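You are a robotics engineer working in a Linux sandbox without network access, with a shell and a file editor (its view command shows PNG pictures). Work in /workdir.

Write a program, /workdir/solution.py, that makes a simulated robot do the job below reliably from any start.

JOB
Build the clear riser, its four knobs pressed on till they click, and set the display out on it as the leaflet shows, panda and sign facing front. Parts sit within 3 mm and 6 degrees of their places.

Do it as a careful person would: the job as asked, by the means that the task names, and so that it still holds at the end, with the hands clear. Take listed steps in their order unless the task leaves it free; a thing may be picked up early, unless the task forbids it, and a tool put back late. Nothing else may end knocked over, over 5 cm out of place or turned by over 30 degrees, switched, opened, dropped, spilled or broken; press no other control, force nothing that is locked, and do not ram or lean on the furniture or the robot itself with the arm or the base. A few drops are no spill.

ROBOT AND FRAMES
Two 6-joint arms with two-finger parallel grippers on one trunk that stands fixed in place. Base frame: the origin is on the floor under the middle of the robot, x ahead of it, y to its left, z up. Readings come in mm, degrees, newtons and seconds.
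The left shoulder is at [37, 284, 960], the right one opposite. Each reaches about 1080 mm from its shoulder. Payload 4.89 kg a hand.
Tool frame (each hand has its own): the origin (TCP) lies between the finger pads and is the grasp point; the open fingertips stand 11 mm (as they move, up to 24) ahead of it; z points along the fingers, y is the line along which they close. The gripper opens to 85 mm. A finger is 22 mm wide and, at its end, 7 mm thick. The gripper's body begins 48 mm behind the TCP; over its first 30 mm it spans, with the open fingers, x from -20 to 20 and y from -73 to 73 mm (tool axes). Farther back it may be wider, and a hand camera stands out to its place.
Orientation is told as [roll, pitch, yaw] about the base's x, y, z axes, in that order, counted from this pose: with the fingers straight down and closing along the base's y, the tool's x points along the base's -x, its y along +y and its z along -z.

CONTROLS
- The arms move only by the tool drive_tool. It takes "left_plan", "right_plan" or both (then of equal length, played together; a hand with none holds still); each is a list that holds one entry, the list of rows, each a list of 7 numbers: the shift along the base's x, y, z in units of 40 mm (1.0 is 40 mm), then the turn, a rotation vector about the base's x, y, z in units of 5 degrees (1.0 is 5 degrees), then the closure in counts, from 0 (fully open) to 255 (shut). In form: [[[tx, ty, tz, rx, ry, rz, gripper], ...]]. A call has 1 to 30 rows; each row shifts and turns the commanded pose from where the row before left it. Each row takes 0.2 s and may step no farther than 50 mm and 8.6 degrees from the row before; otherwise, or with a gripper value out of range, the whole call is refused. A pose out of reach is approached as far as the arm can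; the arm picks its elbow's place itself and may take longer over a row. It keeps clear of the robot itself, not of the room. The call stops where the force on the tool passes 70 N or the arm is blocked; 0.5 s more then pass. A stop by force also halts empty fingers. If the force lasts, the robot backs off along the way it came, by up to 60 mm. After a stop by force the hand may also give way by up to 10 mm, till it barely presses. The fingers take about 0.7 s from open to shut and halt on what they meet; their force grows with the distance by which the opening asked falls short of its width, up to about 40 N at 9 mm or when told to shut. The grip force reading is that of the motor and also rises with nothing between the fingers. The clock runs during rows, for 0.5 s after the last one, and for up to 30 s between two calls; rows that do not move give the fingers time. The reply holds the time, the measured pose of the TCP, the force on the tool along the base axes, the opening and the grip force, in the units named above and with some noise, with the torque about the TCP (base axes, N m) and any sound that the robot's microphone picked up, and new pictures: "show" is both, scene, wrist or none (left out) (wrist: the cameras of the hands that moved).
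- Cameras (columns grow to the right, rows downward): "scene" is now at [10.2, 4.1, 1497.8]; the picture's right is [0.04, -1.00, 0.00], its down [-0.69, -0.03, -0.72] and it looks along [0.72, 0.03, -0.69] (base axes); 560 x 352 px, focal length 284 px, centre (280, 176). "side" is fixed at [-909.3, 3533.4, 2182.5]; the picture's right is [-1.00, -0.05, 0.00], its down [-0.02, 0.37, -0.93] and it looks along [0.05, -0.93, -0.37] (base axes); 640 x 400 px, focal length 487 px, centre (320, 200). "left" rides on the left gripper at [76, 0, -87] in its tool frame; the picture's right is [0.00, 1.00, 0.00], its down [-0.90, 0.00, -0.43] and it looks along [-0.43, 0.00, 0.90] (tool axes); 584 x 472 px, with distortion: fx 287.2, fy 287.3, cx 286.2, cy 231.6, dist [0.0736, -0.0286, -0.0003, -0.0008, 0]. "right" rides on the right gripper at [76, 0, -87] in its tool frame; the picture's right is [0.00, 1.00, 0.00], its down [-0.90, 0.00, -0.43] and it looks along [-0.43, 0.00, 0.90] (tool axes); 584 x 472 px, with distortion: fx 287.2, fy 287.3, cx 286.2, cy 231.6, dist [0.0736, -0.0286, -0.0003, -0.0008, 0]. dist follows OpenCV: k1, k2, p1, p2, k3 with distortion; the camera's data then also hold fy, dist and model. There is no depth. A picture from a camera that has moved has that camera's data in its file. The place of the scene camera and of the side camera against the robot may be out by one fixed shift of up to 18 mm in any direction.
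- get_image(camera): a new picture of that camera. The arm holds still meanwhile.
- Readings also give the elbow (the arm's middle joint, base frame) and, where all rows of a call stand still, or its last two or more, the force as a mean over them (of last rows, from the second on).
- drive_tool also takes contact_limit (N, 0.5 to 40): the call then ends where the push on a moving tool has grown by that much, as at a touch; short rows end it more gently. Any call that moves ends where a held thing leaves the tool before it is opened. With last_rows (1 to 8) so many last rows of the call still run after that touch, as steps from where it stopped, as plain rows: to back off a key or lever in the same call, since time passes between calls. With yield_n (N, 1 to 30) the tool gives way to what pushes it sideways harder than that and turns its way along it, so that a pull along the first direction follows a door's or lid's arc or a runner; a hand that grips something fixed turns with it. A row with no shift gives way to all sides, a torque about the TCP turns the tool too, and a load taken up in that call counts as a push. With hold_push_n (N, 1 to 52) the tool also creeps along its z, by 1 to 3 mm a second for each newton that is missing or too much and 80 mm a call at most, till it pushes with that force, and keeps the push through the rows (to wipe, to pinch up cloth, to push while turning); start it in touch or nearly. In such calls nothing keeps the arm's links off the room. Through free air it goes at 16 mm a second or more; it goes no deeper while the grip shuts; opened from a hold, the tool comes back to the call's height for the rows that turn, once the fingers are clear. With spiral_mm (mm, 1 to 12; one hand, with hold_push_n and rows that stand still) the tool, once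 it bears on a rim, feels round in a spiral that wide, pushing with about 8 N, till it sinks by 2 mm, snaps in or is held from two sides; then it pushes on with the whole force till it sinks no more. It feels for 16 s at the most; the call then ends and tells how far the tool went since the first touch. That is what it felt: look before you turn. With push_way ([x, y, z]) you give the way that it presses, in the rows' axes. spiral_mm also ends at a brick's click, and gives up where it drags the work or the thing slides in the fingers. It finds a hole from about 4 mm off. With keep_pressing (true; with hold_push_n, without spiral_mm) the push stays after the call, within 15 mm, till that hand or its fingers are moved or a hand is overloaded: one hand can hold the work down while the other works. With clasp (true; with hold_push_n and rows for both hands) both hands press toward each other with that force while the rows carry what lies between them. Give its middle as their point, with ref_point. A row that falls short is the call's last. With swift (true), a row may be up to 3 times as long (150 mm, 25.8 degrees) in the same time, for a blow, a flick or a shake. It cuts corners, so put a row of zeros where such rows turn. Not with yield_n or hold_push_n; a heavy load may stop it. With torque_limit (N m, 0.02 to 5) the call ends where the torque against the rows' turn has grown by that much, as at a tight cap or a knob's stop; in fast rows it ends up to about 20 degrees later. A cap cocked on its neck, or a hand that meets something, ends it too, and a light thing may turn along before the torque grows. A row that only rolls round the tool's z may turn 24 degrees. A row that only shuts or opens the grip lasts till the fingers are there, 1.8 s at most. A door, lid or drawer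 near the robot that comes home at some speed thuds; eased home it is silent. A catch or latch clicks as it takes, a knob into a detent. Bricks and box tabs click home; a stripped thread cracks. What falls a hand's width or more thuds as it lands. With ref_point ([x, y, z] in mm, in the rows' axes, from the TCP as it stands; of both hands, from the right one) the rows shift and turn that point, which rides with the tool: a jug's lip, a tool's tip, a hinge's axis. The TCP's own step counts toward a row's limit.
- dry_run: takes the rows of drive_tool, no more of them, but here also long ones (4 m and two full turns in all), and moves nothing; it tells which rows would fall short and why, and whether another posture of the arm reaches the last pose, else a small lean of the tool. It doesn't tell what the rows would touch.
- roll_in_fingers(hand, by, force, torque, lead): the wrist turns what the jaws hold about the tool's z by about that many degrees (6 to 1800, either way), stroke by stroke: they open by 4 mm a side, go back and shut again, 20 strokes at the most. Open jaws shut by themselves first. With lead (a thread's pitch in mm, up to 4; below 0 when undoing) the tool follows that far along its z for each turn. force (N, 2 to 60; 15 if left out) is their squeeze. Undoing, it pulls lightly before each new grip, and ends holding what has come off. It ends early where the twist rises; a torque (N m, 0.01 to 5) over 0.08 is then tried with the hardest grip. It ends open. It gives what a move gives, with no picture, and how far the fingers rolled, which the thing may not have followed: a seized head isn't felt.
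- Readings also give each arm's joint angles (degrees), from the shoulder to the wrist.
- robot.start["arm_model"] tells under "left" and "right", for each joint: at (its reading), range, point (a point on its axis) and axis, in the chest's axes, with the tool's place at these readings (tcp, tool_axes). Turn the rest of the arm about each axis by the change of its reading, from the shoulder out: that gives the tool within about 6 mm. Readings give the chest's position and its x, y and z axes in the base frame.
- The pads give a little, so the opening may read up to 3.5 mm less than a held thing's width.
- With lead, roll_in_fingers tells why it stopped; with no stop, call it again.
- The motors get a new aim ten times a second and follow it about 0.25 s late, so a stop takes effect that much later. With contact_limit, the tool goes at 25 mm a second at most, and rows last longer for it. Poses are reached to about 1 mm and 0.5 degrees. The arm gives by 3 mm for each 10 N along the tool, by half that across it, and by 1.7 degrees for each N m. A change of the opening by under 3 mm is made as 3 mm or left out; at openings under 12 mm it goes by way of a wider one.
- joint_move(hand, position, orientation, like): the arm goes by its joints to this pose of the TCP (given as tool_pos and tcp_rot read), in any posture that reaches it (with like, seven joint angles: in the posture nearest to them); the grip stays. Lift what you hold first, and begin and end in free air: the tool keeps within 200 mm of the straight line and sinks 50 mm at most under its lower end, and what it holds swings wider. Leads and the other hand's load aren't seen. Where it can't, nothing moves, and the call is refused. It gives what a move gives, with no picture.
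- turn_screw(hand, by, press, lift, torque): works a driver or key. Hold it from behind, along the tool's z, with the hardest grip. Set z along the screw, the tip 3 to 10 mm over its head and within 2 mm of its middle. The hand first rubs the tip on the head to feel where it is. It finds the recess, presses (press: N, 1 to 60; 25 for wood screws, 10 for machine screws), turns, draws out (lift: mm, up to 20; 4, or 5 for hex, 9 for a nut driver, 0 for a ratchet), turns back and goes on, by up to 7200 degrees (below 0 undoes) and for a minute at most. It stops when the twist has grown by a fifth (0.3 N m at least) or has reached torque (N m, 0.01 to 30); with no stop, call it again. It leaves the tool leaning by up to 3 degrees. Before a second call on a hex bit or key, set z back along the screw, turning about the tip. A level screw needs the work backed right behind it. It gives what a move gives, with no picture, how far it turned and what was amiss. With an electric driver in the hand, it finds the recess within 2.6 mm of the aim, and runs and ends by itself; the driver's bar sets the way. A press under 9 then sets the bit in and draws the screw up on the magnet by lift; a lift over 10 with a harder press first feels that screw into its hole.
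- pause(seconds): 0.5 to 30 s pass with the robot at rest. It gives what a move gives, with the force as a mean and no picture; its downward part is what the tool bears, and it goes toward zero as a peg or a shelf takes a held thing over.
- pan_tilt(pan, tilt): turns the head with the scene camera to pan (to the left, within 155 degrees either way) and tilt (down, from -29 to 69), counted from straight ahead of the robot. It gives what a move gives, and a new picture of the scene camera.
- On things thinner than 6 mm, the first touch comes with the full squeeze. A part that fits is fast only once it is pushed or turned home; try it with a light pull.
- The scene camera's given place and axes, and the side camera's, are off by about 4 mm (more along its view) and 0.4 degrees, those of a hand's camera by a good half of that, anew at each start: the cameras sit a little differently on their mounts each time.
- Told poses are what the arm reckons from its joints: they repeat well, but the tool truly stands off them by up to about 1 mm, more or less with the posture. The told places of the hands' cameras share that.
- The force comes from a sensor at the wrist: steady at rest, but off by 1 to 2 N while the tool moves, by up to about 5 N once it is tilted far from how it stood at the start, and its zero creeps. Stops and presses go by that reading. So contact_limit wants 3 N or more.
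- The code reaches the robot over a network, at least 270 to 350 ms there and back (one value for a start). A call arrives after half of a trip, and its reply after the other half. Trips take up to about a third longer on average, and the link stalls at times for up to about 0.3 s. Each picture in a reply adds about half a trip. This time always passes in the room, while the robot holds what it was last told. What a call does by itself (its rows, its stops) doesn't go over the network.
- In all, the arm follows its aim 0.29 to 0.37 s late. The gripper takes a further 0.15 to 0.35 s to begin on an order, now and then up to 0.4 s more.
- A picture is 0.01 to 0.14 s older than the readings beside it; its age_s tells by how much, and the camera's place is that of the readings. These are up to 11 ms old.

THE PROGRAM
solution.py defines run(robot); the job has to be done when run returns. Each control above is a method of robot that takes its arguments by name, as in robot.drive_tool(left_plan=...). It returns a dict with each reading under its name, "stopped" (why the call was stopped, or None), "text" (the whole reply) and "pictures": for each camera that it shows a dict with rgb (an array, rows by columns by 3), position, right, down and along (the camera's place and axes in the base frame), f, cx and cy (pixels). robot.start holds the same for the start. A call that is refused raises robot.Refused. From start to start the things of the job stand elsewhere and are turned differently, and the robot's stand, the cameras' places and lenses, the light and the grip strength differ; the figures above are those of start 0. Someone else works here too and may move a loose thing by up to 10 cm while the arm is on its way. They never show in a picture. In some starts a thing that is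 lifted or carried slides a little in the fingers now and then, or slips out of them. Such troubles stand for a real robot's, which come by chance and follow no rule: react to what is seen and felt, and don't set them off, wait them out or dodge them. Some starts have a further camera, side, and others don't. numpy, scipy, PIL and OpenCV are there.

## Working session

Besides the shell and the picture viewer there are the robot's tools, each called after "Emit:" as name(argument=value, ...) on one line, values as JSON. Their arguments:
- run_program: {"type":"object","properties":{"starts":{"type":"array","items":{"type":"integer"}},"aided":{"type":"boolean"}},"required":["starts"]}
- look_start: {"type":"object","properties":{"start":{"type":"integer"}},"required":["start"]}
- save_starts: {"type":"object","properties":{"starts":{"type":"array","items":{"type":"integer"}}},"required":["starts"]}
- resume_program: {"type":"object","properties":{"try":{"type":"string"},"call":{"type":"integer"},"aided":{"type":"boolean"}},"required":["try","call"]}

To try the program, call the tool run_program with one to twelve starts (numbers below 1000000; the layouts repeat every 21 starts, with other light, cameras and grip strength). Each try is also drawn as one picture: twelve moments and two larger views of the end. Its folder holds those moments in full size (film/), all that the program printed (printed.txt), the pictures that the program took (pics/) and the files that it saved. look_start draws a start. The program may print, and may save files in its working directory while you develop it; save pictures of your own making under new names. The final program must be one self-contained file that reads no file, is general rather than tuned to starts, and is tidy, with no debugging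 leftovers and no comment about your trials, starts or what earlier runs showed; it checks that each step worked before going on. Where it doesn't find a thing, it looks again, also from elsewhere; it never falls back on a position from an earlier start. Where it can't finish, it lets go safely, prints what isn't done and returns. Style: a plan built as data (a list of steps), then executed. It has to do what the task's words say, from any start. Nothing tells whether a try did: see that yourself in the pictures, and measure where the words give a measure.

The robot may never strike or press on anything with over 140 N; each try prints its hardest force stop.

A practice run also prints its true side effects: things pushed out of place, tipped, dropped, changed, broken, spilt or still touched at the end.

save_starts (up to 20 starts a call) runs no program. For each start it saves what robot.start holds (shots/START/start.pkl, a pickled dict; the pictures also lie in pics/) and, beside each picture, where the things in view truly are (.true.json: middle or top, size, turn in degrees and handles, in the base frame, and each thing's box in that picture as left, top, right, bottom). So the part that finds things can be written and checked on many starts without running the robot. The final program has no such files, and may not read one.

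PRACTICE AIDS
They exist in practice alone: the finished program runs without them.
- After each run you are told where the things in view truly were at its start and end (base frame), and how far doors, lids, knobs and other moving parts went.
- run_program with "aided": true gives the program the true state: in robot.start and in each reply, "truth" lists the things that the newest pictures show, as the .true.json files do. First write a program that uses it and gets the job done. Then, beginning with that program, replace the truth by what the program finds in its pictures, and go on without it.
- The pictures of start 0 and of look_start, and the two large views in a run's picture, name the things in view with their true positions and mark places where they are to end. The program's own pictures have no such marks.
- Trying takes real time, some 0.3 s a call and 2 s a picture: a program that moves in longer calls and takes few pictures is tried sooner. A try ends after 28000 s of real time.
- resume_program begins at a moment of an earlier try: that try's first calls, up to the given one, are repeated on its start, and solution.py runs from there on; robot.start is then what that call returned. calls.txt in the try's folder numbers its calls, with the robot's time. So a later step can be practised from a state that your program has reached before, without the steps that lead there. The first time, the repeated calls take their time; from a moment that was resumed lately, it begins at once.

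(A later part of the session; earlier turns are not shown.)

```bash
cd /workdir && cat src/f_scene.py; cat t55.py
```

```text
# ----------------------------------------------------------------------------- what stands where

INVENTORY = ["plinth", "rack", "leaflet", "red tub", "green tub", "yellow tin", "orange tin",
             "blue tin", "sign in holder", "panda", "dish", *["truffle"] * 3, *["knob"] * 4, "deck"]
FLOORS = {"plinth": PLINTH_TOP, "rack": RACK_TOP, "deck": DECK_TOP, "dish": DISH_FLOOR}


class Scene:
    """What is known of the table and the things on it."""

    def __init__(self):
        self.sides, self.things = None, []

    def all(self, kind):
        return [thing for thing in self.things if thing.kind == kind]

    def one(self, kind):
        return self.all(kind)[0]

    def riders(self, base):
        """The thing itself and, after it, everything that stands on it."""
        return [base] + [thing for thing in self.things
                         if thing is not base and thing.rides_on(base)]

    def without(self, *things):
        return [thing for thing in self.things if thing not in things and not thing.lost]

    def inland(self, points):
        """How far the points lie inside the table's edges."""
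        return -(points[..., :2] @ self.sides[:, :2].T + self.sides[:, 2]).max(-1)

    def sharpen(self, thing, views, reaches=(5, 3, 2, 2)):
        """Refine the pose of a resting thing by its edges, and by those of the parts set in it."""
        group = [rider for rider in self.riders(thing) if rider is thing or rider.rim]
        turn = 10 if thing.shows_yaw and not (thing.measured and len(views) == 1) else 0
        return refine(group, views, self.without(*group), [4, 4, 0, 0, 0, turn], reaches)

    def confirm(self, thing, views):
        """Whether the views show the thing about where it should be; if so, update its pose."""
        matcher = Matcher(thing, views, self.without(thing), thing.rest)
        expected, fits = thing.pose, []
        starts = [expected]
        if not thing.measured:
            spot = matcher.climb(expected @ inverse(matcher.rest), 3, 4 * thing.shows_yaw)
            starts.append(spot @ matcher.rest)
        for thing.pose in starts:
            fits.append((*self.sharpen(thing, views), thing.pose))
        count, share, pose = max(fits, key=lambda fit: fit[0])
        likeness = matcher.likeness(pose @ inverse(matcher.rest))
        there = count >= 10 and (share > 0.5 or share > 0.3 and (likeness > 0.55 or count > 100))
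        if thing.measured and len(views) == 1:
            # One picture only touches up a measured pose: the more it shows, the more it counts.
            shift = place_of(pose) - place_of(expected)
            there = there and (length(shift) < 2.5 or count > 150)
            pose = frame(shift * count / (count + 60)) @ expected
        thing.pose = pose if there else expected
        return there

    def ground(self, thing, step):
        """A grid of the spots on which the thing could lie, and what is under each."""
        spots = table_grid(step)
        under = np.full(spots.shape[:2], None)
        for base in self.without(*self.riders(thing)):
            if base.kind in FLOORS and base.shape.radius > thing.shape.radius:
                top = base.pose[2, 3] + FLOORS[base.kind]
                local = apply(inverse(base.pose), spots)
                over = (abs(local[..., :2]) < base.shape.points.max(0)[:2]).all(-1)
                over &= spots[..., 2] < top
                spots[over, 2], under[over] = top, base
        return spots, under

    def matches(self, thing, views, rests, near, within, skip=()):
        """For each way of resting, the seat that suits the thing's colours best: within a
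        distance of a point, but not around the points to skip. The likeliest comes first."""
        step = 5 if thing.kind in ("deck", "post") else float(np.clip(thing.shape.radius / 5, 4, 16))
        spots, under = self.ground(thing, step)
        allowed = (self.inland(spots) > 8) & (length(spots[..., :2] - near[:2]) < within)
        for point in skip:
            allowed &= length(spots[..., :2] - point[:2]) > (45 if thing.kind == "post" else 15)
        found = []
        for rest in rests:
            matcher = Matcher(thing, views, self.without(*self.riders(thing)), rest)
            spot = matcher.search(spots, allowed, step)
            if spot is None or self.inland(place_of(spot)) < 0 or matcher.likeness(spot, 0.1) < 0.42:
                continue
            base, pose = under.flat[length(spots - place_of(spot)).argmin()], spot @ matcher.rest
            found.append((matcher.score(spot), Seat(base, inverse(base.pose) @ pose if base else pose)))
        return [seat for _, seat in sorted(found, key=lambda entry: -entry[0])]

    def discover(self, thing, views, rests=("upright",), near=Z, within=np.inf, skip=()):
        """Search the views for the thing; tells whether it was found."""
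        seats = self.matches(thing, views, rests, near, within, skip)
        if seats:
            seats[0].receive(thing)
            self.sharpen(thing, views)
        if seats and thing.kind == "leaflet":       # its drawings make the colours a rough guide
            starts = thing.pose @ level(*grid(0, (-15, 0, 15), 0, range(-12, 13, 6)))
            best_fit(thing, starts, views, self.without(thing), 0.3, (15, 15, 0, 0, 0, 10))
        return bool(seats)

    def identify(self, thing, views):
        """Settle how a thing rests: of all the ways that its colours allow, it is the one whose
        outlines meet the most edges in close views. Tells whether they meet enough."""
        def turns(vectors):
            return [nudged(frame(), [0, 0, 0, *turn], thing.centre) @ thing.pose for turn in vectors]

        def rate(weight):
            counts, shares = np.transpose([self.recount(thing, view) for view in views])
            fits.append((weight * counts @ shares, counts @ shares / max(counts.sum(), 1), thing.seat))

        if thing.kind == "post":
            return read_post(thing, views, [other for other in self.without(thing)
                                            if other.kind != "leaflet"])
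        fits, radius = [], thing.shape.radius
        for seat in self.matches(thing, views, thing.shape.rests, thing.centre, radius + 10):
            seat.receive(thing)
            yaws = np.arange(0, 360, (30 if radius < 20 else 180) if thing.lies else 360)
            for thing.pose in turns(np.outer(yaws, Z)):
                self.sharpen(thing, views, (8, 5, 3))
                rate(1)
        if not fits:
            return False
        _, share, seat = max(fits, key=lambda fit: fit[0])
        seat.receive(thing)
        if thing.kind in PORTABLE and radius > 30 and (thing.lies or share < 0.5):
            # One side of it may be propped up on something.
            tilted = np.array(turns(12 * about(Z, np.arange(0, 360, 45))[:, :3, 0]))
            best_fit(thing, raised(tilted, radius / 6), views, self.without(thing))
            rate(0.85)
        _, share, seat = max(fits, key=lambda fit: fit[0])
        seat.receive(thing)
        if thing.kind == "sign":
            read_sign(thing, views[0])
        return share > 0.45

    def stuck(self, thing, views):
        """Whether the views show the thing aslant in the mouth of its hole; if so, update its pose."""
        seat = thing.pose
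        tilt, azimuth = grid((8, 16, 24), range(0, 360, 30))
        starts = raised(seat, thing.rim - 4) @ turned(tilt[:, None] * about(Z, azimuth)[:, :3, 0])
        fitted = best_fit(thing, starts, views, self.without(thing), 0.6)
        return fitted and length(place_of(thing.pose) - place_of(seat)) < thing.rim + 5

    def recount(self, thing, view):
        """How many outline points of the thing meet edges, and what share, after a small shift."""
        pose, group = thing.pose, self.riders(thing)
        result = refine(group, [view], self.without(*group), [1.5, 1.5, 0, 0, 0, 0], (4, 2))
        thing.pose = pose
        return result

    def free_spots(self, thing, near, reserved=()):
        """Well spread spots on the table with room for the thing, the nearest first."""
        relief = Relief(self.without(thing) + list(reserved))
        room = cv2.distanceTransform(np.uint8(relief.heights[0] == 0), cv2.DIST_L2, 3)
        spots = table_grid(10).reshape(-1, 3)
        room = room[tuple(relief.cells(spots).T)] - thing.shape.radius
        tools = frame(spots + 70 * Z) @ DOWN
        reached = np.maximum(posture(1, tools)[0], posture(-1, tools)[0]) > 15
        cost = length(spots[:, :2] - near[:2]) - 4 * room.clip(max=60)
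        cost[(room < 16) | (self.inland(spots) < 55) | ~reached] = np.inf
        while np.isfinite(cost).any():
            spot = spots[cost.argmin()]
            yield spot
            cost[length(spots - spot) < 70] = np.inf

    def in_the_way(self, thing, paths, margin):
        """For each path of a sliding thing, which of the other things it comes too near."""
        others = self.without(*self.riders(thing))
        limit = thing.shape.points.max(0)[:2] + margin
        hits = []
        for other in others:
            points = apply(other.pose, thing_skin(other.shape)[:, :3])
            points = points[points[:, 2] < TABLE + 70] * (1, 1, 0)
            edge = trace(points[ConvexHull(points[:, :2]).vertices], 12)
            hits.append((abs(apply(inverse(paths), edge)[..., :2]) < limit).all(-1).any((-1, -2)))
        return others, np.transpose(hits)
from t51 import *
from multiprocessing import Pool
def iou(thing,views,sights):
    inter=union=0
    for v,(col,ok) in zip(views,sights):
        m=np.zeros(v.rgb.shape[:2],np.uint8)
        for p in thing.shape.solids: v.cover(m,thing.pose,p)
        win=(cv2.dilate(m,square(15))>0)&ok
        inter+=(win&col&(m>0)).sum(); union+=(win&(col|(m>0))).sum()
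    return inter/max(union,1)
def ident(self,thing,views,reaches,zs,step):
    fits=[]; others=self.without(thing)
    sights=[(cv2.dilate(np.uint8(v.colours&bits_of(thing.shape.parts[0])>0),square(3))>0,~v.hidden(others,thing)) for v in views]
    for seat in self.matches(thing, views, thing.shape.rests, thing.centre, thing.shape.radius + 10):
        seat.receive(thing); M=Matcher(thing,views,others,thing.rest); spot=thing.pose@inverse(M.rest)
        for yaw in np.arange(0,360,step if thing.lies else 360):
            thing.pose=M.climb(spot@about(Z,yaw),3,0)@M.rest
            refine([thing],views,others,[4,4,zs,0,0,10*thing.shows_yaw],reaches)
            counts,shares=np.transpose([self.recount(thing,v) for v in views]); r=counts@shares
            fits.append((r,iou(thing,views,sights),r/max(counts.sum(),1),thing.rest,thing.pose))
    return fits
VAR=[((5,3,2),0,30),((5,3,2),1,30)]
def one(c):
    try: S=shots(c[0],*c[1])
    except Exception as e: return None
    sc=S[-1].scene; V=[s.view for s in S]; t=min(sc.all(KIND),key=lambda t:length(t.centre-c[4])); seat=t.seat; out=[]
    for v in VAR:
        seat.receive(t); F=ident(sc,t,V,*v)
        for key in (lambda f:f[0],lambda f:f[0]*f[1]**6,lambda f:f[1]**6):
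            if not F: continue
            b=max(F,key=key); o=max([key(f) for f in F if f[3]!=b[3]] or [0])
            out.append('%-4s %4.2f %4.0f'%(b[3][:4],o/key(b),np.degrees(np.arctan2(b[4][1,2],b[4][0,2]))))
    return '%-12s %3d %4s | '%(c[0],c[1][0],c[5] if c[5] is not None else c[3][:4])+' | '.join(out)
KIND=sys.argv[1]
C=[c for c in cases(KIND) if c[0][:3]>='017' and c[2]=='True' and c[5]!=20]
C=[c for c in C if c[5]!=0 and (c[0],c[1][0]) not in [('032_start96',k) for k in (138,154,170)]+[('017_start14',153),('017_start14',166),('017_start2',153),('023_start27',379)]]+[c for c in C if c[5]==0][::27] if KIND=='truffle' else C[::3]
with Pool(2) as p:
    for r in p.imap(one,C): print(r,flush=True)
```

```bash
cd /workdir && cat src/g_job.py
```

```text
# ------------------------------------------------------------------------------------- the job

OVERVIEW = {1: [(620, 480, 0), (830, 420, -8), (700, 150, -3)],
            -1: [(720, -450, -3), (830, -200, -8), (620, -80, 0)]}
# Where along the deck the camera looks, from how far, and the tool's yaw and pitch.
CALIBRATION = [(110, 260, -70, 0), (110, 185, -40, 8), (-80, 185, -40, -8), (-80, 260, 20, 0),
               (-80, 185, 70, 8), (110, 185, 70, -8), (110, 260, 130, 0), (20, 200, 140, -12)]
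HIGH = TABLE + 170                              # the fingers pass over any loose thing from here
PEGS = ["post", *[f"{colour} tin" for colour in SOCKETS]]     # these can stick in their holes


class Failure(Exception):
    """The job cannot go on."""


class Job:
    """The robot's skills, and what it knows."""

    def __init__(self, robot):
        self.hands = {1: Hand(robot, "left", 1), -1: Hand(robot, "right", -1)}
        self.scene, self.first_views = Scene(), []
        self.placed, self.clicked = {}, set()

    # ---- moving about

    def travel(self, hand, goal, gap=25):
        """Bring the hand, with what it holds, over the goal and clear of everything."""
        body = np.vstack([gripper_skin(round(opening)) for opening in (hand.opening, hand.asked)])
        if hand.held:
            load = thing_skin(hand.held.shape)
            body = np.vstack([body, np.c_[apply(inverse(hand.grasp), load[:, :3]), load[:, 3]]])
        carried = self.scene.riders(hand.held) if hand.held else []
        relief = Relief([thing for thing in self.scene.things if thing not in carried])
        path = relief.route(hand.side, hand.tool, goal, body, gap)
        hand.go(path[:2] + path[3::2] + path[-1:], 20 if hand.held else 49)

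    def park(self, hand):
        rest = tool_pose((630, 520 * hand.side, 1060), (0, 0, 0))
        if length(place_of(hand.tool) - place_of(rest)) > 10:
            self.travel(hand, rest)

    def use(self, side):
        """The hand of this side, once the other one is out of its way."""
        self.park(self.hands[-side])
        return self.hands[side]

    def view_from(self, hand, pose):
        self.travel(hand, pose)
        return hand.look()

    def overview(self, side):
        hand = self.use(side)
        return [self.view_from(hand, tool_pose((x, y, 1080), (0, pitch, 0)))
                for x, y, pitch in OVERVIEW[side]]

    def look_around(self, point, distance, pitch, yaws):
        """Views of a point from several sides."""
        busy = [side for side, hand in self.hands.items() if hand.held]
        hand = self.use(busy[0] if busy else 1 if point[1] > 0 else -1)
        if not busy:
            hand.asked = OPEN
        return [self.view_from(hand, vantage(point, distance, (0, pitch, yaw))) for yaw in yaws]

    # ---- finding things

    def survey(self):
        views = self.first_views = []
        for side, hand in self.hands.items():
            views += self.overview(side)
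            hand.lens.grey = balance(views[-3:])
        self.scene.sides = ConvexHull(table_outline(views)).equations
        self.scene.things = [Thing(kind, frame(), lost=True) for kind in INVENTORY]
        for thing in self.scene.things:
            thing.lost = not self.scene.discover(thing, views)

    def list_parts(self):
        """Add the posts, which stand in their rack, and the sign, which stands in its holder."""
        rack, holder = self.scene.one("rack"), self.scene.one("sign in holder")
        front = 0 if holder.pose[0, 1] > 0 else 180
        self.scene.things += [Thing("sign", holder.pose @ level(0, 0, 6, front), holder, 12)]
        self.scene.things += [Thing("post", rack.pose @ level(x, y, 5), rack, 13)
                              for x, y in RACK_HOLES]

    def lookouts(self, last):
        """Ever more views in which to search, each with how far from the last place to do so."""
        if self.scene.inland(last) > -50:
            yield self.look_around(last, 330, -5, (-60, 0, 60)), 220
        yield self.overview(1) + self.overview(-1), np.inf
        for y, x in product((-420, -140, 140, 420), (700, 950)):
            yield self.look_around(np.array([x, y, TABLE]), 330, -10, (-100, 100)), np.inf

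    def search(self, thing):
        """Look for a lost thing: on the seats that it may still be on, around where it was,
        and then all over the table."""
        last, mistaken = thing.centre * (1, 1, 0) + TABLE * Z, []
        for hand in self.hands.values():
            if hand.tool[2, 3] < HIGH:
                self.travel(hand, raised(hand.tool, HIGH - hand.tool[2, 3]))
        for seat in thing.seats:
            near = length(place_of(seat.pose)[:2] - last[:2]) < 100
            if near and (seat.rim or thing.kind not in PORTABLE):
                seat.receive(thing)
                views = self.look_around(thing.centre, 190 + thing.shape.radius / 2, -15, (-50, 50))
                if thing.on:
                    self.see(thing.on, *views)
                if self.sits(thing, views) or thing.kind in PEGS and self.scene.stuck(thing, views):
                    thing.lost = False
                    return
        for views, within in self.lookouts(last):
            for _ in range(3):
                if not self.scene.discover(thing, views, thing.shape.rests, last, within, mistaken):
                    break
                mistaken.append(thing.centre)
                if self.examine(thing):
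                    return
        raise Failure(f"the {thing.kind} is nowhere to be seen")

    def examine(self, thing):
        """Whether close views from all round show the thing; they tell how it rests."""
        thing.lost = False
        stance = (170, 0) if thing.kind == "post" else (min(130 + 2 * thing.shape.radius, 330), -18)
        views = self.look_around(thing.centre, *stance, (-120, -40, 40, 120))
        thing.lost = not self.scene.identify(thing, views)
        return not thing.lost

    def sits(self, thing, views):
        """Whether the views show the thing on the seat that it was given."""
        seat = thing.pose
        thing.lost = not self.scene.confirm(thing, views)
        if thing.rim and thing.kind != "deck":
            thing.pose = seat
        return not thing.lost

    def see(self, thing, *views):
        """Update the pose of a thing that should be in the views."""
        if not self.scene.confirm(thing, views):
            thing.lose()
            raise Setback(f"the {thing.kind} is not where it was")

    def glance(self, hand, thing):
        """Update the pose of what is under the hand, from higher up if too little of it shows."""
        here, view = hand.tool, hand.look()
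        if not [self.scene.confirm(body, [view]) for body in thing.stack][-1]:
            view = self.view_from(hand, raised(here, 110))
            self.see(thing.stack[-1], view)
            self.travel(hand, here, 16)
        return view

    def look_about(self, point):
        """Check that the things on the table around a point still stand where they did."""
        views = self.look_around(point, 330, -5, (-60, 0, 60))
        for thing in self.scene.without():
            near = not (thing.on or thing.measured) and length(thing.centre - point) < 170
            if near and not self.scene.confirm(thing, views):
                thing.lose()

    def look_at_ends(self, thing, hand):
        ends = apply(thing.pose, [(-110, 20, 20), (110, 20, 20)])
        return [self.view_from(hand, vantage(end, 270, (0, -5, 0))) for end in ends]

    def measure(self, side=1):
        """Fix the pose of the plinth, along with all that is set in it."""
        plinth = self.scene.one("plinth")
        views = self.look_at_ends(self.scene.one("deck") if self.scene.one("deck").on else plinth,
                                  self.use(side))
        self.see(plinth, *views)
        plinth.measured = True
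        return views

    def calibrate(self, side):
        deck, hand = self.scene.one("deck"), self.use(side)
        middle = deck.centre * (1, 1, 0) + TABLE * Z
        views = [self.view_from(hand, vantage(middle + side * along * Y, far, (0, pitch, -side * yaw)))
                 for along, far, yaw, pitch in CALIBRATION]
        self.scene.sharpen(deck, views, (12, 8, 5))
        if calibrate(deck, views, self.scene.without(deck)) < 1000:
            hand.lens.error = np.zeros(7)
            deck.lose()
            raise Setback("the pictures of the deck disagree")

    def review(self):
        """Go over the first pictures again, now that the cameras are known better."""
        for view in self.first_views:
            view.correct()
        for thing in self.scene.without(self.scene.one("deck")):
            if thing.on is None:
                self.scene.confirm(thing, self.first_views)

    # ---- taking, carrying and setting down

    def plan(self, thing, goal, start=None):
        """The best move of a thing to the goal, from where it is or from another pose."""
        others = self.scene.without(*self.scene.riders(thing))
        if start is not None:
            thing = Thing(thing.kind, start)
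        before = Relief(others if thing.kind == "plinth" else others + self.scene.riders(thing))
        return choose_move(thing, goal, before, Relief(others), handles(thing.kind, thing.rest))

    def take(self, thing, move):
        hand = self.use(move.side)
        hand.asked, planned = move.opening, thing.pose
        self.travel(hand, planned @ move.grasp)
        seen = thing.stack[-1]
        if seen.kind != "post":             # a lying post hardly shows from here
            self.glance(hand, thing)
        if not close(thing.pose, planned, 12):
            raise Setback(f"the {thing.kind} has moved")
        grip = thing.pose @ move.grasp
        thing.misses += 1
        if hand.lower(grip, limit=6) > 2.5:
            self.look_about(thing.centre)
            thing.lose()
            raise Setback(f"the fingers met something above the {thing.kind}")
        hand.move_fingers(move.handle.width - move.handle.squeeze)
        if abs(hand.opening - move.handle.width) > min(move.handle.squeeze - 1.3, 3.5):
            hand.move_fingers(move.opening)
            self.travel(hand, hand.tool)
            thing.lose()
            raise Setback(f"the fingers did not close on the {thing.kind} as they should")
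        miss = inverse(grip) @ hand.tool
        hand.grasp = move.grasp @ frame(place_of(miss) * (1, 0, 1))
        hand.held, hand.handle, hand.tries = thing, move.handle, 0
        if seen.kind == "sign in holder":
            seen.kind = "holder"
        thing.seats = [thing.seat]
        thing.attach(None)
        thing.rim, thing.measured, thing.misses = 0, False, 0
        return hand

    def release(self, hand):
        hand.held, width = None, hand.opening
        hand.move_fingers(width + hand.handle.gap)
        if hand.opening < width + 2.5:
            hand.move_fingers(width + hand.handle.gap + 4)
        self.travel(hand, hand.tool)

    def insert(self, hand, goal, rim):
        """Lower the held thing into its hole or onto its peg."""
        def home():
            return hand.tool[2, 3] - (goal @ hand.grasp)[2, 3] < 3

        def sink():
            hand.lower(goal @ hand.grasp, rim + 8)
            if not home():
                hand.press(8)
            return home()

        if sink():
            return
        # It has missed, or it has slid down in the fingers: a touch beside the seat tells which.
        hand.rise(rim + 6)
        beside = frame(6 * hand.tool[:3, 1] + rim * Z) @ goal
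        slid = max(hand.lower(beside @ hand.grasp, 45), 0)
        hand.grasp = raised(hand.grasp, slid)
        hand.rise(6)
        if not sink():
            hand.press(10, spiral_mm=5)
        if not home():
            raise Setback(f"the {hand.held.kind} does not go down into its place")

    def set_down(self, hand, seat):
        """Bring the held thing to the seat, let go of it there and look at it."""
        thing = self.use(hand.side).held
        if seat.rim or not close(thing.pose, seat.pose, 8):     # else it is only slid into place
            self.travel(hand, seat.pose @ hand.grasp, np.clip(hand.slack() + 5, 18, 52))
            if thing.kind == "deck":
                best_fit(thing, raised(thing.pose, [0, -6, -12, -18]), [hand.look()], [])
                hand.grasp = inverse(thing.pose) @ hand.tool
            elif seat.base:
                self.glance(hand, seat.base)
        hand.clicked = False
        if seat.rim:
            self.insert(hand, seat.pose, seat.rim)
        else:
            hand.lower(raised(seat.pose @ hand.grasp, hand.handle.hover), 10)
        if hand.clicked:
            self.clicked.add(thing)
        seat.receive(thing)
        self.release(hand)
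        if not self.check(hand, thing):
            raise Setback(f"the {thing.kind} is not where it was put")

    def check(self, hand, thing):
        """Whether a thing that the hand has just let go of is where it should be."""
        if thing.on is None:
            return self.examine(thing)
        if thing.kind == "deck":
            seat, views = thing.seat, self.look_at_ends(thing, hand)
            thing.lost = not best_fit(thing, raised(thing.pose, [0, 6, 12]), views, [])
            if seat.holds(thing):
                seat.receive(thing)
        elif thing.kind == "sign":
            view = self.view_from(hand, vantage(thing.centre, 190, (0, -20, 0)))
            if self.sits(thing, [view]):
                read_sign(thing, view)
        else:
            self.sits(thing, [self.glance(hand, thing.on)])
        return not thing.lost

    def deliver(self, hand):
        """Set the held thing down: on its goal or, after two tries, back where it came from;
        failing that too, on whatever is under it."""
        thing, choice = hand.held, hand.tries // 2
        hand.tries += 1
        if choice < len(thing.seats):
            self.set_down(hand, thing.seats[choice])
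            return
        height = apply(thing.pose, thing.shape.points)[:, 2].min() - TABLE
        hand.lower(raised(hand.tool, -height))
        self.release(hand)
        thing.lost = True

    def carry(self, thing, move, seat):
        hand = self.take(thing, move)
        thing.seats.insert(0, Seat(seat.base, seat.place @ move.spin, seat.rim))
        self.deliver(hand)

    def transfer(self, thing, seat):
        """Move the thing to the seat if that can be done at once, else to a spot on the way.
        A thing that has fallen over is first stood up, if it can stand."""
        fallen = thing.rest != "upright" and thing.shape.rests[0] == "upright"
        if thing.kind == "sign" and thing.pose[2, 1] > 0.5:     # face down, it goes in backwards
            seat = Seat(seat.base, seat.place @ about(Z, 180), seat.rim)
        move = None if fallen else self.plan(thing, seat.pose)
        if move and thing.kind == "deck":
            self.measure(move.side)
        if move:
            self.carry(thing, move, seat)
        elif not self.relay(thing, None if fallen else seat.pose):
            self.clear_around(thing)

    def relay(self, thing, goal=None, reserved=()):
        """Carry the thing to a free spot on the table, if there is one from which it can get to
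        the goal or, without one, onto its feet. Tells whether there was."""
        near = thing.centre if goal is None else place_of(goal)
        spots = list(islice(self.scene.free_spots(thing, near, reserved), 10))
        rests = [rest for rest in thing.shape.rests if rest in ("upright", *LYING)]
        for rest, spot, yaw in product(rests[:1] if thing.rest == "upright" else rests,
                                       spots, (-90, 0, 90, 180)):
            seat = Seat(None, level(*spot, yaw) @ thing.shape.resting(rest))
            move = self.plan(thing, seat.pose)
            goals = level(*spot, [-90, 0, 90, 180]) if goal is None else [goal]
            if move and any(self.plan(thing, onward, seat.pose) for onward in goals):
                self.carry(thing, move, seat)
                return True
        return False

    # ---- making room

    def clear(self, blockers, room):
        """Carry the first of the blockers that can be taken out of the room that a thing needs."""
        if not any(self.relay(blocker, reserved=room) for blocker in blockers):
            raise Failure(f"there is no way to get at the {room[0].kind}")

    def clear_around(self, thing):
        """Make room for the fingers by moving the nearest loose thing."""
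        gaps = {other: length(other.centre - thing.centre) - other.shape.radius - thing.shape.radius
                for other in self.scene.without(thing) if other.loose}
        room = [Thing(thing.kind, pose) for pose in level(*grid((-50, 50), (-50, 50), 0)) @ thing.pose]
        self.clear([other for other in sorted(gaps, key=gaps.get) if gaps[other] < 45], room)

    def slide(self, thing, goals, costs):
        """Drag the thing over the table to the cheapest goal, or clear one thing from its way."""
        share = np.linspace(0, 1, 25)
        index, bulge_x, bulge_y = grid(range(len(goals)), (0, -40, 40), (0, -50, 50, -100, 100))
        places = np.linspace(place_of(thing.pose), place_of(goals[index]), 25, axis=1)
        places += np.c_[bulge_x, bulge_y, 0 * index][:, None] * np.sin(np.pi * share)[:, None]
        yaws = yaw_of(thing.pose) + np.outer(wrap(yaw_of(goals[index]) - yaw_of(thing.pose)), share)
        paths = frame(places) @ about(Z, yaws)
        others, blocked = self.scene.in_the_way(thing, paths[:, 2:], 7)
        movable = np.array([other.loose for other in others])
        cost = costs[index] + np.hypot(bulge_x, bulge_y) / 60 + blocked @ np.where(movable, 3, 100)
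        cost += 0.7 * self.scene.in_the_way(thing, paths[:, -1:], 25)[1].sum(1)
        best = cost.argmin()
        path, blockers = paths[best], list(compress(others, blocked[best] & movable))
        if (blocked[best] & ~movable).any():
            raise Failure(f"there is no room to slide the {thing.kind}")
        if blockers:
            self.clear(blockers, [Thing(thing.kind, pose) for pose in path[::3]])
            return
        move = self.plan(thing, path[-1])
        if move is None:
            raise Failure(f"there is no way to take the {thing.kind}")
        hand = self.take(thing, move)
        thing.seats = []
        drift = place_of(thing.pose) - place_of(path[0])
        hand.go(frame(np.outer(1 - share, drift))[1:] @ path[1:] @ hand.grasp, 12)
        self.release(hand)
        thing.pose = level(*thing.pose[:2, 3], TABLE, yaw_of(thing.pose))
        self.see(thing, self.view_from(hand, raised(hand.tool, 70)))

    # ---- the steps; those that return False have done a part of their work and are called again

    def park_deck(self):
        deck = self.scene.one("deck")
        yaw = -90 if deck.pose[0, 1] > 0 else 90
        spare = self.scene.inland(place_of(deck.pose) * X) - (30 if yaw < 0 else 42)
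        if abs(spare) < 6 and abs(yaw_of(deck.pose) - yaw) < 2.5:
            return True
        sideways = np.arange(-60, 61, 20)
        self.slide(deck, level(deck.pose[0, 3] - spare, deck.pose[1, 3] + sideways, TABLE, yaw),
                   abs(sideways) / 40)
        return False

    def draw_plinth(self):
        plinth, deck = self.scene.one("plinth"), self.scene.one("deck")
        x = deck.pose[0, 3] + (182 if deck.pose[0, 1] > 0 else 165)
        ys = np.arange(-60, 141, 10)
        self.slide(plinth, level(x, ys, TABLE, -90), ((ys - 55) / 55) ** 2)
        return bool(abs(plinth.pose[0, 3] - x) < 10 and abs(yaw_of(plinth.pose) + 90) < 5)

    def look_ahead(self, steps):
        """Bring forward any part that those set up before it would keep the hands from."""
        def cost(thing, relief):
            move = choose_move(thing, thing.pose, relief, relief, handles(thing.kind, thing.rest))
            return move.cost if move else np.inf

        standing = [self.scene.one(kind) for kind in ("plinth", "rack", "leaflet")]
        now = Relief(standing)
        for kind, base, place, _ in (step.details for step in steps):
            for thing in self.scene.all(kind):
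                if thing.loose and cost(thing, Relief(standing)) > cost(thing, now) + 12:
                    if not self.relay(thing, reserved=[thing, *standing]):
                        self.clear_around(thing)
                    return False
            under = next(thing for thing in standing if thing.kind == base)
            standing.append(Thing(kind, under.pose @ level(*place)))
        return True

    def put(self, kind, base, place, rim):
        seat = Seat(self.scene.one(base), level(*place), rim)
        taken = [thing for key, thing in self.placed.items() if key != (kind, place)]
        thing = min((thing for thing in self.scene.all(kind) if thing not in taken),
                    key=lambda thing: length(thing.centre - place_of(seat.pose)))
        if not seat.holds(thing):
            self.transfer(thing, seat)
            return False
        self.placed[kind, place], thing.measured = thing, True
        return True

    def press_knob(self, place):
        knob = self.placed["knob", place]
        if knob in self.clicked:
            return
        relief = Relief(self.scene.without(knob))
        move = choose_move(knob, knob.pose, relief, relief, [KNOB_TOP])
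        if move is None:
            raise Failure("there is no way to reach the knob")
        hand = self.use(move.side)
        hand.asked, hand.clicked = 0, False
        self.travel(hand, knob.pose @ move.grasp)
        self.glance(hand, knob.on)
        if abs(hand.lower(raised(knob.pose @ move.grasp, -6), 14) - 6) > 4:
            raise Setback("the fingertips do not bear on the knob")
        for force in (20, 35, 50):
            reached = hand.press(force, 2)
            if hand.clicked:
                break
        self.travel(hand, hand.tool)
        if not hand.clicked and reached < 46:
            raise Setback("the knob has not clicked")

    def look_over(self, steps):
        """Look at everything on the deck again, and go through these steps once more."""
        views = self.measure(1 if self.hands[1].tool[1, 3] < 400 else -1)
        for thing in self.scene.riders(self.scene.one("deck"))[1:]:
            self.see(thing, *views)
        return all(step.action(self, *step.details) for step in steps)

    def finish(self):
        for hand in self.hands.values():
            self.park(hand)

    # ---- keeping at it

    def recover(self):
        """Find again what is lost, and set down what is still held."""
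        for thing in self.scene.things:
            if thing.lost:
                self.search(thing)
        for hand in self.hands.values():
            if hand.held:
                self.deliver(hand)

    def attempt(self, step):
        for _ in range(20):
            try:
                self.recover()
                if step.action(self, *step.details) is not False:
                    return
            except Setback as setback:
                print(f"{step.title}: {setback}; trying again")
        raise Failure("too many attempts")

    def give_up(self):
        """Put back what is held and move the hands clear."""
        for hand in self.hands.values():
            hand.tries = max(hand.tries, 2)
            while hand.held and hand.tries < 8:
                with suppress(Setback):
                    self.deliver(hand)
        with suppress(Setback):
            self.finish()


@dataclass(frozen=True)
class Step:
    title: str
    action: object
    details: tuple = ()


def put(title, kind, base, at, height, rim=0):
    return Step(title, Job.put, (kind, base, (*at, height), rim))


POST_FOOT = 7
LOOSE_KNOB = POST_FOOT + SHOULDER + DECK_TOP + 1.4
RISER = [
    *[put(f"stand post {n} in the plinth", "post", "plinth", at, POST_FOOT, rim=13)
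      for n, at in enumerate(POST_HOLES, 1)],
    put("stand the sign in its slot", "sign", "plinth", SLOT, PLINTH_TOP, rim=12),
    *[put(f"set the {colour} tin in its socket", f"{colour} tin", "plinth", at, 6, rim=14)
      for colour, at in SOCKETS.items()],
    put("lay the deck on the posts", "deck", "plinth", (0, 35.5), POST_FOOT + SHOULDER, rim=15),
    *[put(f"set knob {n} on its post", "knob", "plinth", at, LOOSE_KNOB, rim=8.5)
      for n, at in enumerate(POST_HOLES, 1)],
]
DISPLAY = [
    *[put(f"set the {kind} on its mark", kind, "deck", MARKS[kind], DECK_TOP)
      for kind in ("green tub", "red tub", "dish", "panda")],
    *[put(f"lay truffle {n} in the dish", "truffle", "dish", (0, y), DISH_FLOOR)
      for n, y in enumerate((0, 29, -29), 1)],
]
PLAN = [
    Step("find the parts", Job.survey),
    Step("count the posts and the sign", Job.list_parts),
    Step("calibrate the right camera", Job.calibrate, (-1,)),
    Step("calibrate the left camera", Job.calibrate, (1,)),
    Step("place the parts more exactly", Job.review),
    Step("slide the deck to the table's edge", Job.park_deck),
    Step("draw the plinth within reach", Job.draw_plinth),
    Step("bring forward what the riser would shut off", Job.look_ahead, (RISER + DISPLAY,)),
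    Step("measure the plinth", Job.measure),
    *RISER,
    *[Step(f"press knob {n} till it clicks", Job.press_knob, ((*at, LOOSE_KNOB),))
      for n, at in enumerate(POST_HOLES, 1)],
    Step("measure the riser", Job.measure),
    *DISPLAY,
    Step("look the display over", Job.look_over, (DISPLAY,)),
    Step("move the hands clear", Job.finish),
]


def run(robot):
    job = Job(robot)
    for index, step in enumerate(PLAN):
        try:
            job.attempt(step)
        except Failure as failure:
            job.give_up()
            print(f"Stopped: {failure}. Not done:", "; ".join(step.title for step in PLAN[index:]))
            return
    print("The riser is built and the display is set out.")
```

```bash
cd /workdir && cat src/d_space.py src/e_hands.py; cat t51.py; cat build.sh
```

```text
# ------------------------------------------------------------------------ reach and free space

DOWN = frame(rotation=np.diag([-1.0, 1, -1]))


def tool_pose(position, angles):
    return frame(position, Rotation.from_euler("xyz", angles, degrees=True).as_matrix()) @ DOWN


def posture(side, tools):
    """For poses of the left (1) or right (-1) tool: the reach that the arm has to spare,
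    the roll of its last joint, and the level direction in which it points."""
    mirror = np.array([1, side, 1])
    x, z = tools[..., :3, 0] * mirror, tools[..., :3, 2] * mirror
    wrist = place_of(tools) * mirror - 242 * z - (60, 420, 960)
    pan = np.arctan2(wrist[..., 1], wrist[..., 0]) + np.arcsin(134 / length(wrist[..., :2]))
    ahead = np.stack([np.cos(pan), np.sin(pan), 0 * pan], -1)
    link = np.cross(z, np.cross(Z, ahead))
    link /= length(link)[..., None]
    spare = 817 - np.sqrt(length(wrist - 100 * link) ** 2 - 134 ** 2)
    roll = np.degrees(np.arctan2(-(x * np.cross(link, z)).sum(-1), -(x * link).sum(-1)))
    return spare, roll, ahead * mirror


def within_reach(side, tools):
    """The poses, drawn toward the shoulder where the arm would not get there."""
    for _ in range(2):
        spare, _, ahead = posture(side, tools)
        tools = frame(ahead * np.minimum(spare - 4, 0)[..., None]) @ tools
    return tools


def blend(side, start, goal):
    """Closely spaced tool poses from start to goal that turn the way the wrist can."""
    ends = []
    for pose in (start, goal):
        angles = Rotation.from_matrix((pose @ DOWN)[:3, :3]).as_euler("xyz", degrees=True)
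        ahead = posture(side, pose)[2]
        pan = np.degrees(np.arctan2(ahead[1], ahead[0]))
        ends.append(np.r_[place_of(pose), angles[:2], pan + wrap(angles[2] - pan)])
    change = ends[1] - ends[0]
    rows = int(np.ceil(max(length(change[:3]) / 24, length(change[3:]) / 7, 1)))
    values = np.linspace(*ends, 4 * rows + 1)
    return tool_pose(values[:, :3], values[:, 3:])


def skin(parts, spacing, margin=0):
    """Points all over the parts; a fourth column holds the margin to be kept around each."""
    dense = np.vstack([part.points for part in parts] + [part.surface(3000)[0] for part in parts])
    points = dense[np.unique((dense / spacing).round(), axis=0, return_index=True)[1]]
    return np.c_[points, np.full(len(points), margin)]


@cache
def gripper_skin(opening):
    fingers = finger_parts(opening)
    corners = np.vstack([part.points * (across, 1, 1) for part in fingers[:4] for across in (0, 1)])
    return np.vstack([np.pad(corners, ((0, 0), (0, 1))), skin(fingers[:4], 6),
                      skin(fingers[4:] + [PALM], 13, 2), skin(WRIST, 22, 6), skin([FOREARM], 45, 12)])


@cache
def thing_skin(shape):
    return skin(shape.parts, np.clip(shape.radius / 5, 6, 16))


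class Relief:
    """The height of the things over each millimetre of the table, widened by even margins."""
    CORNER, SIZE, UNIT = np.array([450, -800]), np.array([850, 1700]), 0.01

    def __init__(self, things):
        self.heights = np.zeros((15, *self.SIZE), np.uint16)
        for part in [part.moved(thing.pose) for thing in things for part in thing.shape.parts
                     if part.role not in ("print", "line")]:
            corners = self.cells(part.points)
            low, high = corners.min(0), corners.max(0) + 1
            inside = np.zeros(high - low, np.uint8)
            cv2.fillConvexPoly(inside, cv2.convexHull(corners - low)[..., ::-1].copy(), 1)
            cells = np.argwhere(inside) + low
            roofs = part.planes[part.planes[:, 2] > 0.1]
            top = (-((cells + self.CORNER) @ roofs[:, :2].T + roofs[:, 3]) / roofs[:, 2]).min(-1)
            top = (top.clip(max=part.points[:, 2].max()) - TABLE).clip(0, 600) / self.UNIT
            where = (0, *cells.T)
            self.heights[where] = np.maximum(self.heights[where], top.round())
        cross = cv2.getStructuringElement(cv2.MORPH_CROSS, (3, 3))
        for narrow, wide in zip(self.heights, self.heights[1:]):
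            wide[:] = cv2.dilate(cv2.dilate(narrow, cross), square(3))

    def cells(self, points):
        return np.clip(points[..., :2] - self.CORNER + 0.5, 0, self.SIZE - 1).astype(np.int32)

    def overlap(self, poses, body, margin):
        """How far a body in each of these poses would have to rise to clear everything."""
        widths, rises = (body[:, 3].astype(int) + margin) // 2, []
        for batch in np.array_split(poses, len(poses) // 100 + 1):
            world = apply(batch, body[:, :3])
            x, y = np.moveaxis(self.cells(world), -1, 0)
            rises.append((TABLE + self.UNIT * self.heights[widths, x, y] - world[..., 2]).max(-1))
        return np.concatenate(rises)

    def crowding(self, poses, body):
        """A cost for the poses that grows as the room around the body shrinks."""
        cost, free = np.full(len(poses), np.inf), np.arange(len(poses))
        for margin, price in ((0, 9), (2, 2), (4, 0.7), (6, 0.25), (10, 0)):
            free = free[self.overlap(poses[free], body, margin) < -0.4]
            cost[free] = price
        return cost

    def route(self, side, start, goal, body, gap):
        """Poses that lead straight up from start and then, `gap` above all things, over goal."""
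        poses = blend(side, start, goal)
        poses[:, 2, 3] = min(start[2, 3], goal[2, 3])
        for _ in range(2):
            rise = self.overlap(poses, body, 14) + gap
            rise[-1] = max(rise[-1], goal[2, 3] - poses[-1, 2, 3])
            rise[0] = max(rise[0], start[2, 3] - poses[0, 2, 3])
            apart = abs(np.subtract.outer(*[np.arange(len(poses))] * 2))
            heights = (poses[:, 2, 3] + rise.clip(min=0) - 8 * (apart - 4).clip(min=0)).max(1)
            poses[:, 2, 3] = heights
            poses = within_reach(side, poses)
        return [poses[0], *poses[::4]]


# -------------------------------------------------------------------------------------- grasps

@dataclass(frozen=True)
class Handle:
    """Two opposite faces of a thing that the fingers can pinch."""
    width: float
    depths: tuple           # heights for the fingers' lowest corner, the best first
    azimuths: tuple = (0,)  # at 0 the fingers close along the thing's y
    at: tuple = (0, 0)
    shifts: tuple = (0,)    # along the faces
    squeeze: float = 12     # by how much the opening asked falls short of the width
    gap: float = 7          # by how much the fingers open to let go
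    lean: float = 55        # the most that the tool may lean along the faces
    hover: float = 0        # how far over its seat the thing is let go, where the fingers lack room
    cost: float = 0
    rest: str = "upright"   # how the thing rests in the frame that all this is given in


HANDLES = {
    "plinth": [Handle(36.5, (8.5,), (90, 270), (-20, -60), lean=15),
               Handle(36.5, (8.5,), (90, 270), (-90, -60), lean=15, cost=1),
               Handle(15, (21.5,), (0, 180), SLOT, (0, -25, 25), cost=8)],
    "deck": [Handle(4, (DECK_TOP + 1.2,), (0, 180), (0, 55.5), lean=25)],
    "post": [Handle(15, (50, 60, 70))],
    "sign": [Handle(4, (18, 30), (0, 180))],
    "knob": [Handle(19.8, (2, 4), squeeze=3)],
    "dish": [Handle(55.6, (1.5, 5), (90,), shifts=(0, -15, 15), squeeze=4),
             Handle(3, (DISH_FLOOR + 2,), (90, 270), (26, 0), (0, -15, 15), gap=5, cost=6),
             Handle(3, (DISH_FLOOR + 2,), (0, 180), (0, 49.3), gap=5, cost=9)],
    "panda": [Handle(49, (10.5,), (30, 210), (2, -3.4), lean=30),       # across a leg and its back
              Handle(49, (10.5,), (150, 330), (-2, -3.4), lean=30), Handle(43, (23, 34), (90, 270))],
    "truffle": [Handle(21.4, (3,), squeeze=2.5), Handle(21.4, (3,), squeeze=2.5, hover=7.5, cost=2),
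                Handle(20.8, (10.5,), squeeze=3.5, lean=25, hover=0.3, cost=10)],
    **{f"{colour} tin": [Handle(36.4, (17, 26, 36))] for colour in SOCKETS},
    **{f"{colour} tub": [Handle(46, (44, 48, 60), (0,), shifts=(0, -16, 16), squeeze=6),
                         Handle(57.6, (44, 48, 60), (90,), shifts=(0, -11, 11), squeeze=6)]
       for colour in ("green", "red")},
}
KNOB_TOP = Handle(0, (18,))


@cache
def handles(kind, rest):
    """The usual handles of an upright thing; else those across its middle, as it lies."""
    if rest == "upright":
        return HANDLES[kind]
    body = apply(SHAPES[kind].resting(rest), skin(SHAPES[kind].parts, 0.3)[:, :3])
    height = body[:, 2].max()
    depths = (0.5 if height < 10 else 1.2, *[depth for depth in (8, 20) if depth < height / 2 - 4])
    found = []
    for azimuths, (along, across) in {(0, 180): body.T[:2], (90, 270): body.T[1::-1]}.items():
        width, slack = np.ptp(across[abs(along) < 11]), max(np.ptp(along) / 2 - 40, 2)
        if width < OPEN - 4:
            found.append(Handle(width, depths, azimuths, shifts=(0, -slack, slack), rest=rest,
                                squeeze=HANDLES[kind][0].squeeze + 1))
    return found


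@cache
def grasps(shape, handle):
    """Tool poses in the thing's frame, one row for each turn after which the thing looks the
    same again, and a cost for each column."""
    leans = np.arange(-handle.lean, handle.lean + 1, 5)
    azimuth, depth, shift, lean, centred = grid(handle.azimuths, handle.depths, handle.shifts,
                                                leans, (0, 1))
    corner = -11 * np.clip(lean / 35, -1, 1) * (1 - centred)
    height = depth + (11 - abs(corner)) * abs(np.sin(np.radians(lean)))
    poses = (inverse(shape.resting(handle.rest)) @ level(*handle.at, height, azimuth)
             @ level(shift, 0, 0) @ about(Y, lean) @ DOWN
             @ level(-corner, 0, -fingertip(handle.width)))
    rank = (depth[:, None] == handle.depths).argmax(1)
    cost = handle.cost + 1.5 * rank + 2 * (shift != 0) + 3 * centred
    keep = (centred == 0) | (abs(lean) >= 35)
    knuckles = skin(finger_parts(handle.width - 3)[4:] + [PALM], 5)[:, :3]
    keep[keep] = [not any(solid.contains(apply(pose, knuckles)).any() for solid in shape.solids)
                  for pose in poses[keep]]
    return about(Z, np.arange(0, 360, shape.repeat))[:, None] @ poses[keep], cost[keep]


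def effort(side, tools, relief, opening):
    """A cost for working at each of the tool poses, infinite where the arm cannot."""
    spare, roll, _ = posture(side, raised(tools, 20))
    lean = tilt_of(tools @ DOWN)
    cost = (lean / 22) ** 2 + (roll / 125) ** 4 + ((25 - spare).clip(min=0) / 10) ** 2
    cost += 1.5 * (-tools[..., 2, 0]).clip(min=0) + 30 * tools[..., 2, 1] ** 2
    possible = (spare > 3) & (abs(roll) < 169) & (lean < 58) & (abs(tools[..., 2, 1]) < 0.3)
    cost[possible] += relief.crowding(tools[possible], gripper_skin(round(opening)))
    return np.where(possible, cost, np.inf), roll


@dataclass
class Move:
    """A way to take a thing and to bring it to a goal."""
    cost: float
    side: int
    handle: Handle
    opening: float
    grasp: np.ndarray       # the tool's pose in the thing's frame
    spin: np.ndarray        # which of the goal's equal turns the thing ends in


def choose_move(thing, goal, before, after, choices):
    """The cheapest move, given the relief when it is taken and when it is let go; or None.
    For a thing that the fingers keep missing, the choice is varied."""
    moves = []
    for side, handle in product((1, -1), choices):
        poses, cost = grasps(thing.shape, handle)
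        cost = cost + np.random.default_rng(thing.misses).random(len(cost)) * (thing.misses > 1) * 4
        leave, last_roll = effort(side, raised(goal, handle.hover) @ poses, after,
                                  min(handle.width + handle.gap, OPEN))
        if np.isinf(leave).all():
            continue
        useful = np.isfinite(leave).any(0)
        poses, cost, leave, last_roll = (a[..., useful, :, :] if a.ndim > 2 else a[..., useful]
                                         for a in (poses, cost, leave, last_roll))
        for gap, price in ((15, 0), (handle.gap, 3)):
            opening = min(handle.width + gap, OPEN)
            take, first_roll = effort(side, thing.pose @ poses, before, opening)
            total = take[:, None] + leave + abs(first_roll[:, None] - last_roll) / 150 + cost
            first, last, column = np.unravel_index(total.argmin(), total.shape)
            moves.append(Move(total.min() + price, side, handle, opening, poses[first, column],
                              poses[last, column] @ inverse(poses[first, column])))
            if total.min() < 6:
                break
    return min((move for move in moves if np.isfinite(move.cost)), key=lambda move: move.cost,
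               default=None)

# --------------------------------------------------------------------------------------- hands

class Hand:
    """One arm with its gripper and its camera."""

    def __init__(self, robot, name, side):
        self.robot, self.name, self.side = robot, name, side
        self.lens, self.asked, self.clicked = Lens(), OPEN, False
        self.held, self.grasp, self.handle, self.tries = None, None, None, 0
        self.note(robot.start)

    def note(self, reply):
        self.tool = tool_pose(reply[f"{self.name}_tool_pos"], reply[f"{self.name}_tcp_rot"])
        self.opening = reply[f"{self.name}_grip_width"]
        self.force = np.array(reply[f"{self.name}_contact_force"])
        self.clicked |= "snap" in reply["text"] or "click" in reply["text"]
        if self.held:
            self.held.pose = self.tool @ inverse(self.grasp)

    def play(self, rows, **options):
        """Play rows of six numbers; returns why the robot stopped short, or None."""
        counts = int(np.clip(round((OPEN - self.asked) / 0.335), 0, 255))
        for first in range(0, len(rows), 30):
            plan = [[[*map(float, row), counts] for row in rows[first:first + 30]]]
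            reply = self.robot.drive_tool(**{f"{self.name}_plan": plan}, **options)
            self.note(reply)
            empty = self.opening < self.asked + 1.3 or "left the tool" in (reply["stopped"] or "")
            if self.held and empty:
                thing, self.held = self.held, None
                thing.lost = True
                raise Setback(f"the {thing.kind} slipped out of the fingers")
            if reply["stopped"]:
                return reply["stopped"]
        return None

    def rows(self, poses, strides):
        """The rows that lead through the poses, each leg in strides of at most so many mm."""
        rows, last = [], self.tool
        for pose, stride in zip(poses, np.broadcast_to(strides, len(poses))):
            shift = place_of(pose) - place_of(last)
            turn = Rotation.from_matrix(pose[:3, :3] @ last[:3, :3].T).as_rotvec(degrees=True)
            count = int(np.ceil(max(length(shift) / stride, length(turn) / min(8, stride), 1)))
            rows += [np.r_[shift / 40, turn / 5] / count] * count
            last = pose
        return rows

    def go(self, poses, stride=30):
        """Move through free air."""
        stopped = self.play(self.rows(poses, stride) + [np.zeros(6)])
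        if stopped or length(place_of(self.tool) - place_of(poses[-1])) > 12:
            raise Setback(f"the {self.name} arm did not get through ({stopped or 'it fell short'})")

    def lower(self, goal, gently=0, limit=4):
        """Go down to the goal, the last `gently` mm slowly, or till the tool meets something.
        Returns how far above the goal it then stands."""
        height = self.tool[2, 3] - goal[2, 3]
        self.go([within_reach(self.side, raised(goal, height))])
        beyond = 2 if self.held and not self.handle.hover else 0
        legs = [raised(goal, min(height, gently)), raised(goal, -beyond)]
        self.play(self.rows(legs, (5, 1.5)), contact_limit=limit)
        return self.tool[2, 3] - goal[2, 3]

    def slack(self):
        """How far the held thing could slide down before it left the fingers."""
        tips = apply(self.tool, [fingertip(self.opening) * Z])
        return apply(self.held.pose, self.held.shape.points)[:, 2].max() - tips[0, 2]

    def rise(self, height):
        self.go([raised(self.tool, height)])

    def press(self, force, seconds=1.0, **options):
        """Push straight down with this force, then ease off. Returns the force that was reached."""
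        self.play([np.zeros(6)] * round(seconds / 0.2), hold_push_n=force, push_way=[0, 0, -1],
                  **options)
        reached = self.force[2]
        for _ in range(3):
            if self.force[2] > 5:
                self.rise(0.25 * (self.force[2] - 2))
        return reached

    def move_fingers(self, opening):
        self.asked = float(np.clip(opening, 0, OPEN))
        self.play([np.zeros(6)] * 4)

    def look(self):
        picture = self.robot.get_image(camera=self.name)["pictures"][self.name]
        return View(picture, self.lens, self.tool, self.opening)


def vantage(point, distance, angles):
    """The tool pose at these angles from which the hand's camera looks at the point."""
    return tool_pose(point, angles) @ frame(np.array([0.43, 0, -0.9]) * distance - (76, 0, -87))
"""test set for identify"""
from tv import *
import re
def cases(kind,runs='0[123]?'):
    out=[]
    for d in sorted(glob.glob(f'runs/{runs}_start*')):
        try: L=open(d+'/log.txt').read().split('\n')
        except Exception: continue
        pics=[]
        for l in L:
            m=re.search(r'look (p\d+_\w+)',l)
            if m: pics.append(m[1])
            m=re.search(r'identify %s (\w+) (.*?) \[(.*?)\] (\S+) (.*)'%kind,l)
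            if m and all('examine' in p for p in pics[-4:]) and len(pics)>3:
                tl=re.search(r'tilt \S+/(\d+)',m[5]); out.append((d[5:],[int(p[1:4]) for p in pics[-4:]],m[1],m[2],np.array(m[3].split(),float),int(tl[1]) if tl else None))
    return out
if __name__=='__main__':
    C=cases('truffle'); print(len(C))
    for c in C:
        if c[5]!=0 or c[3]!='upright': print(c)
#!/bin/bash
# build.sh [dev]: join src/*.py into solution.py
cd /workdir
python - "$@" <<'PY'
import glob,sys
s='\n'.join(open(f).read() for f in sorted(glob.glob('src/[a-z]_*.py')))
for a in sys.argv[1:]: s+=open(a+'.py').read()
open('solution.py','w').write(s); compile(s,'solution.py','exec'); print(s.count('\n'),'lines')
PY
```

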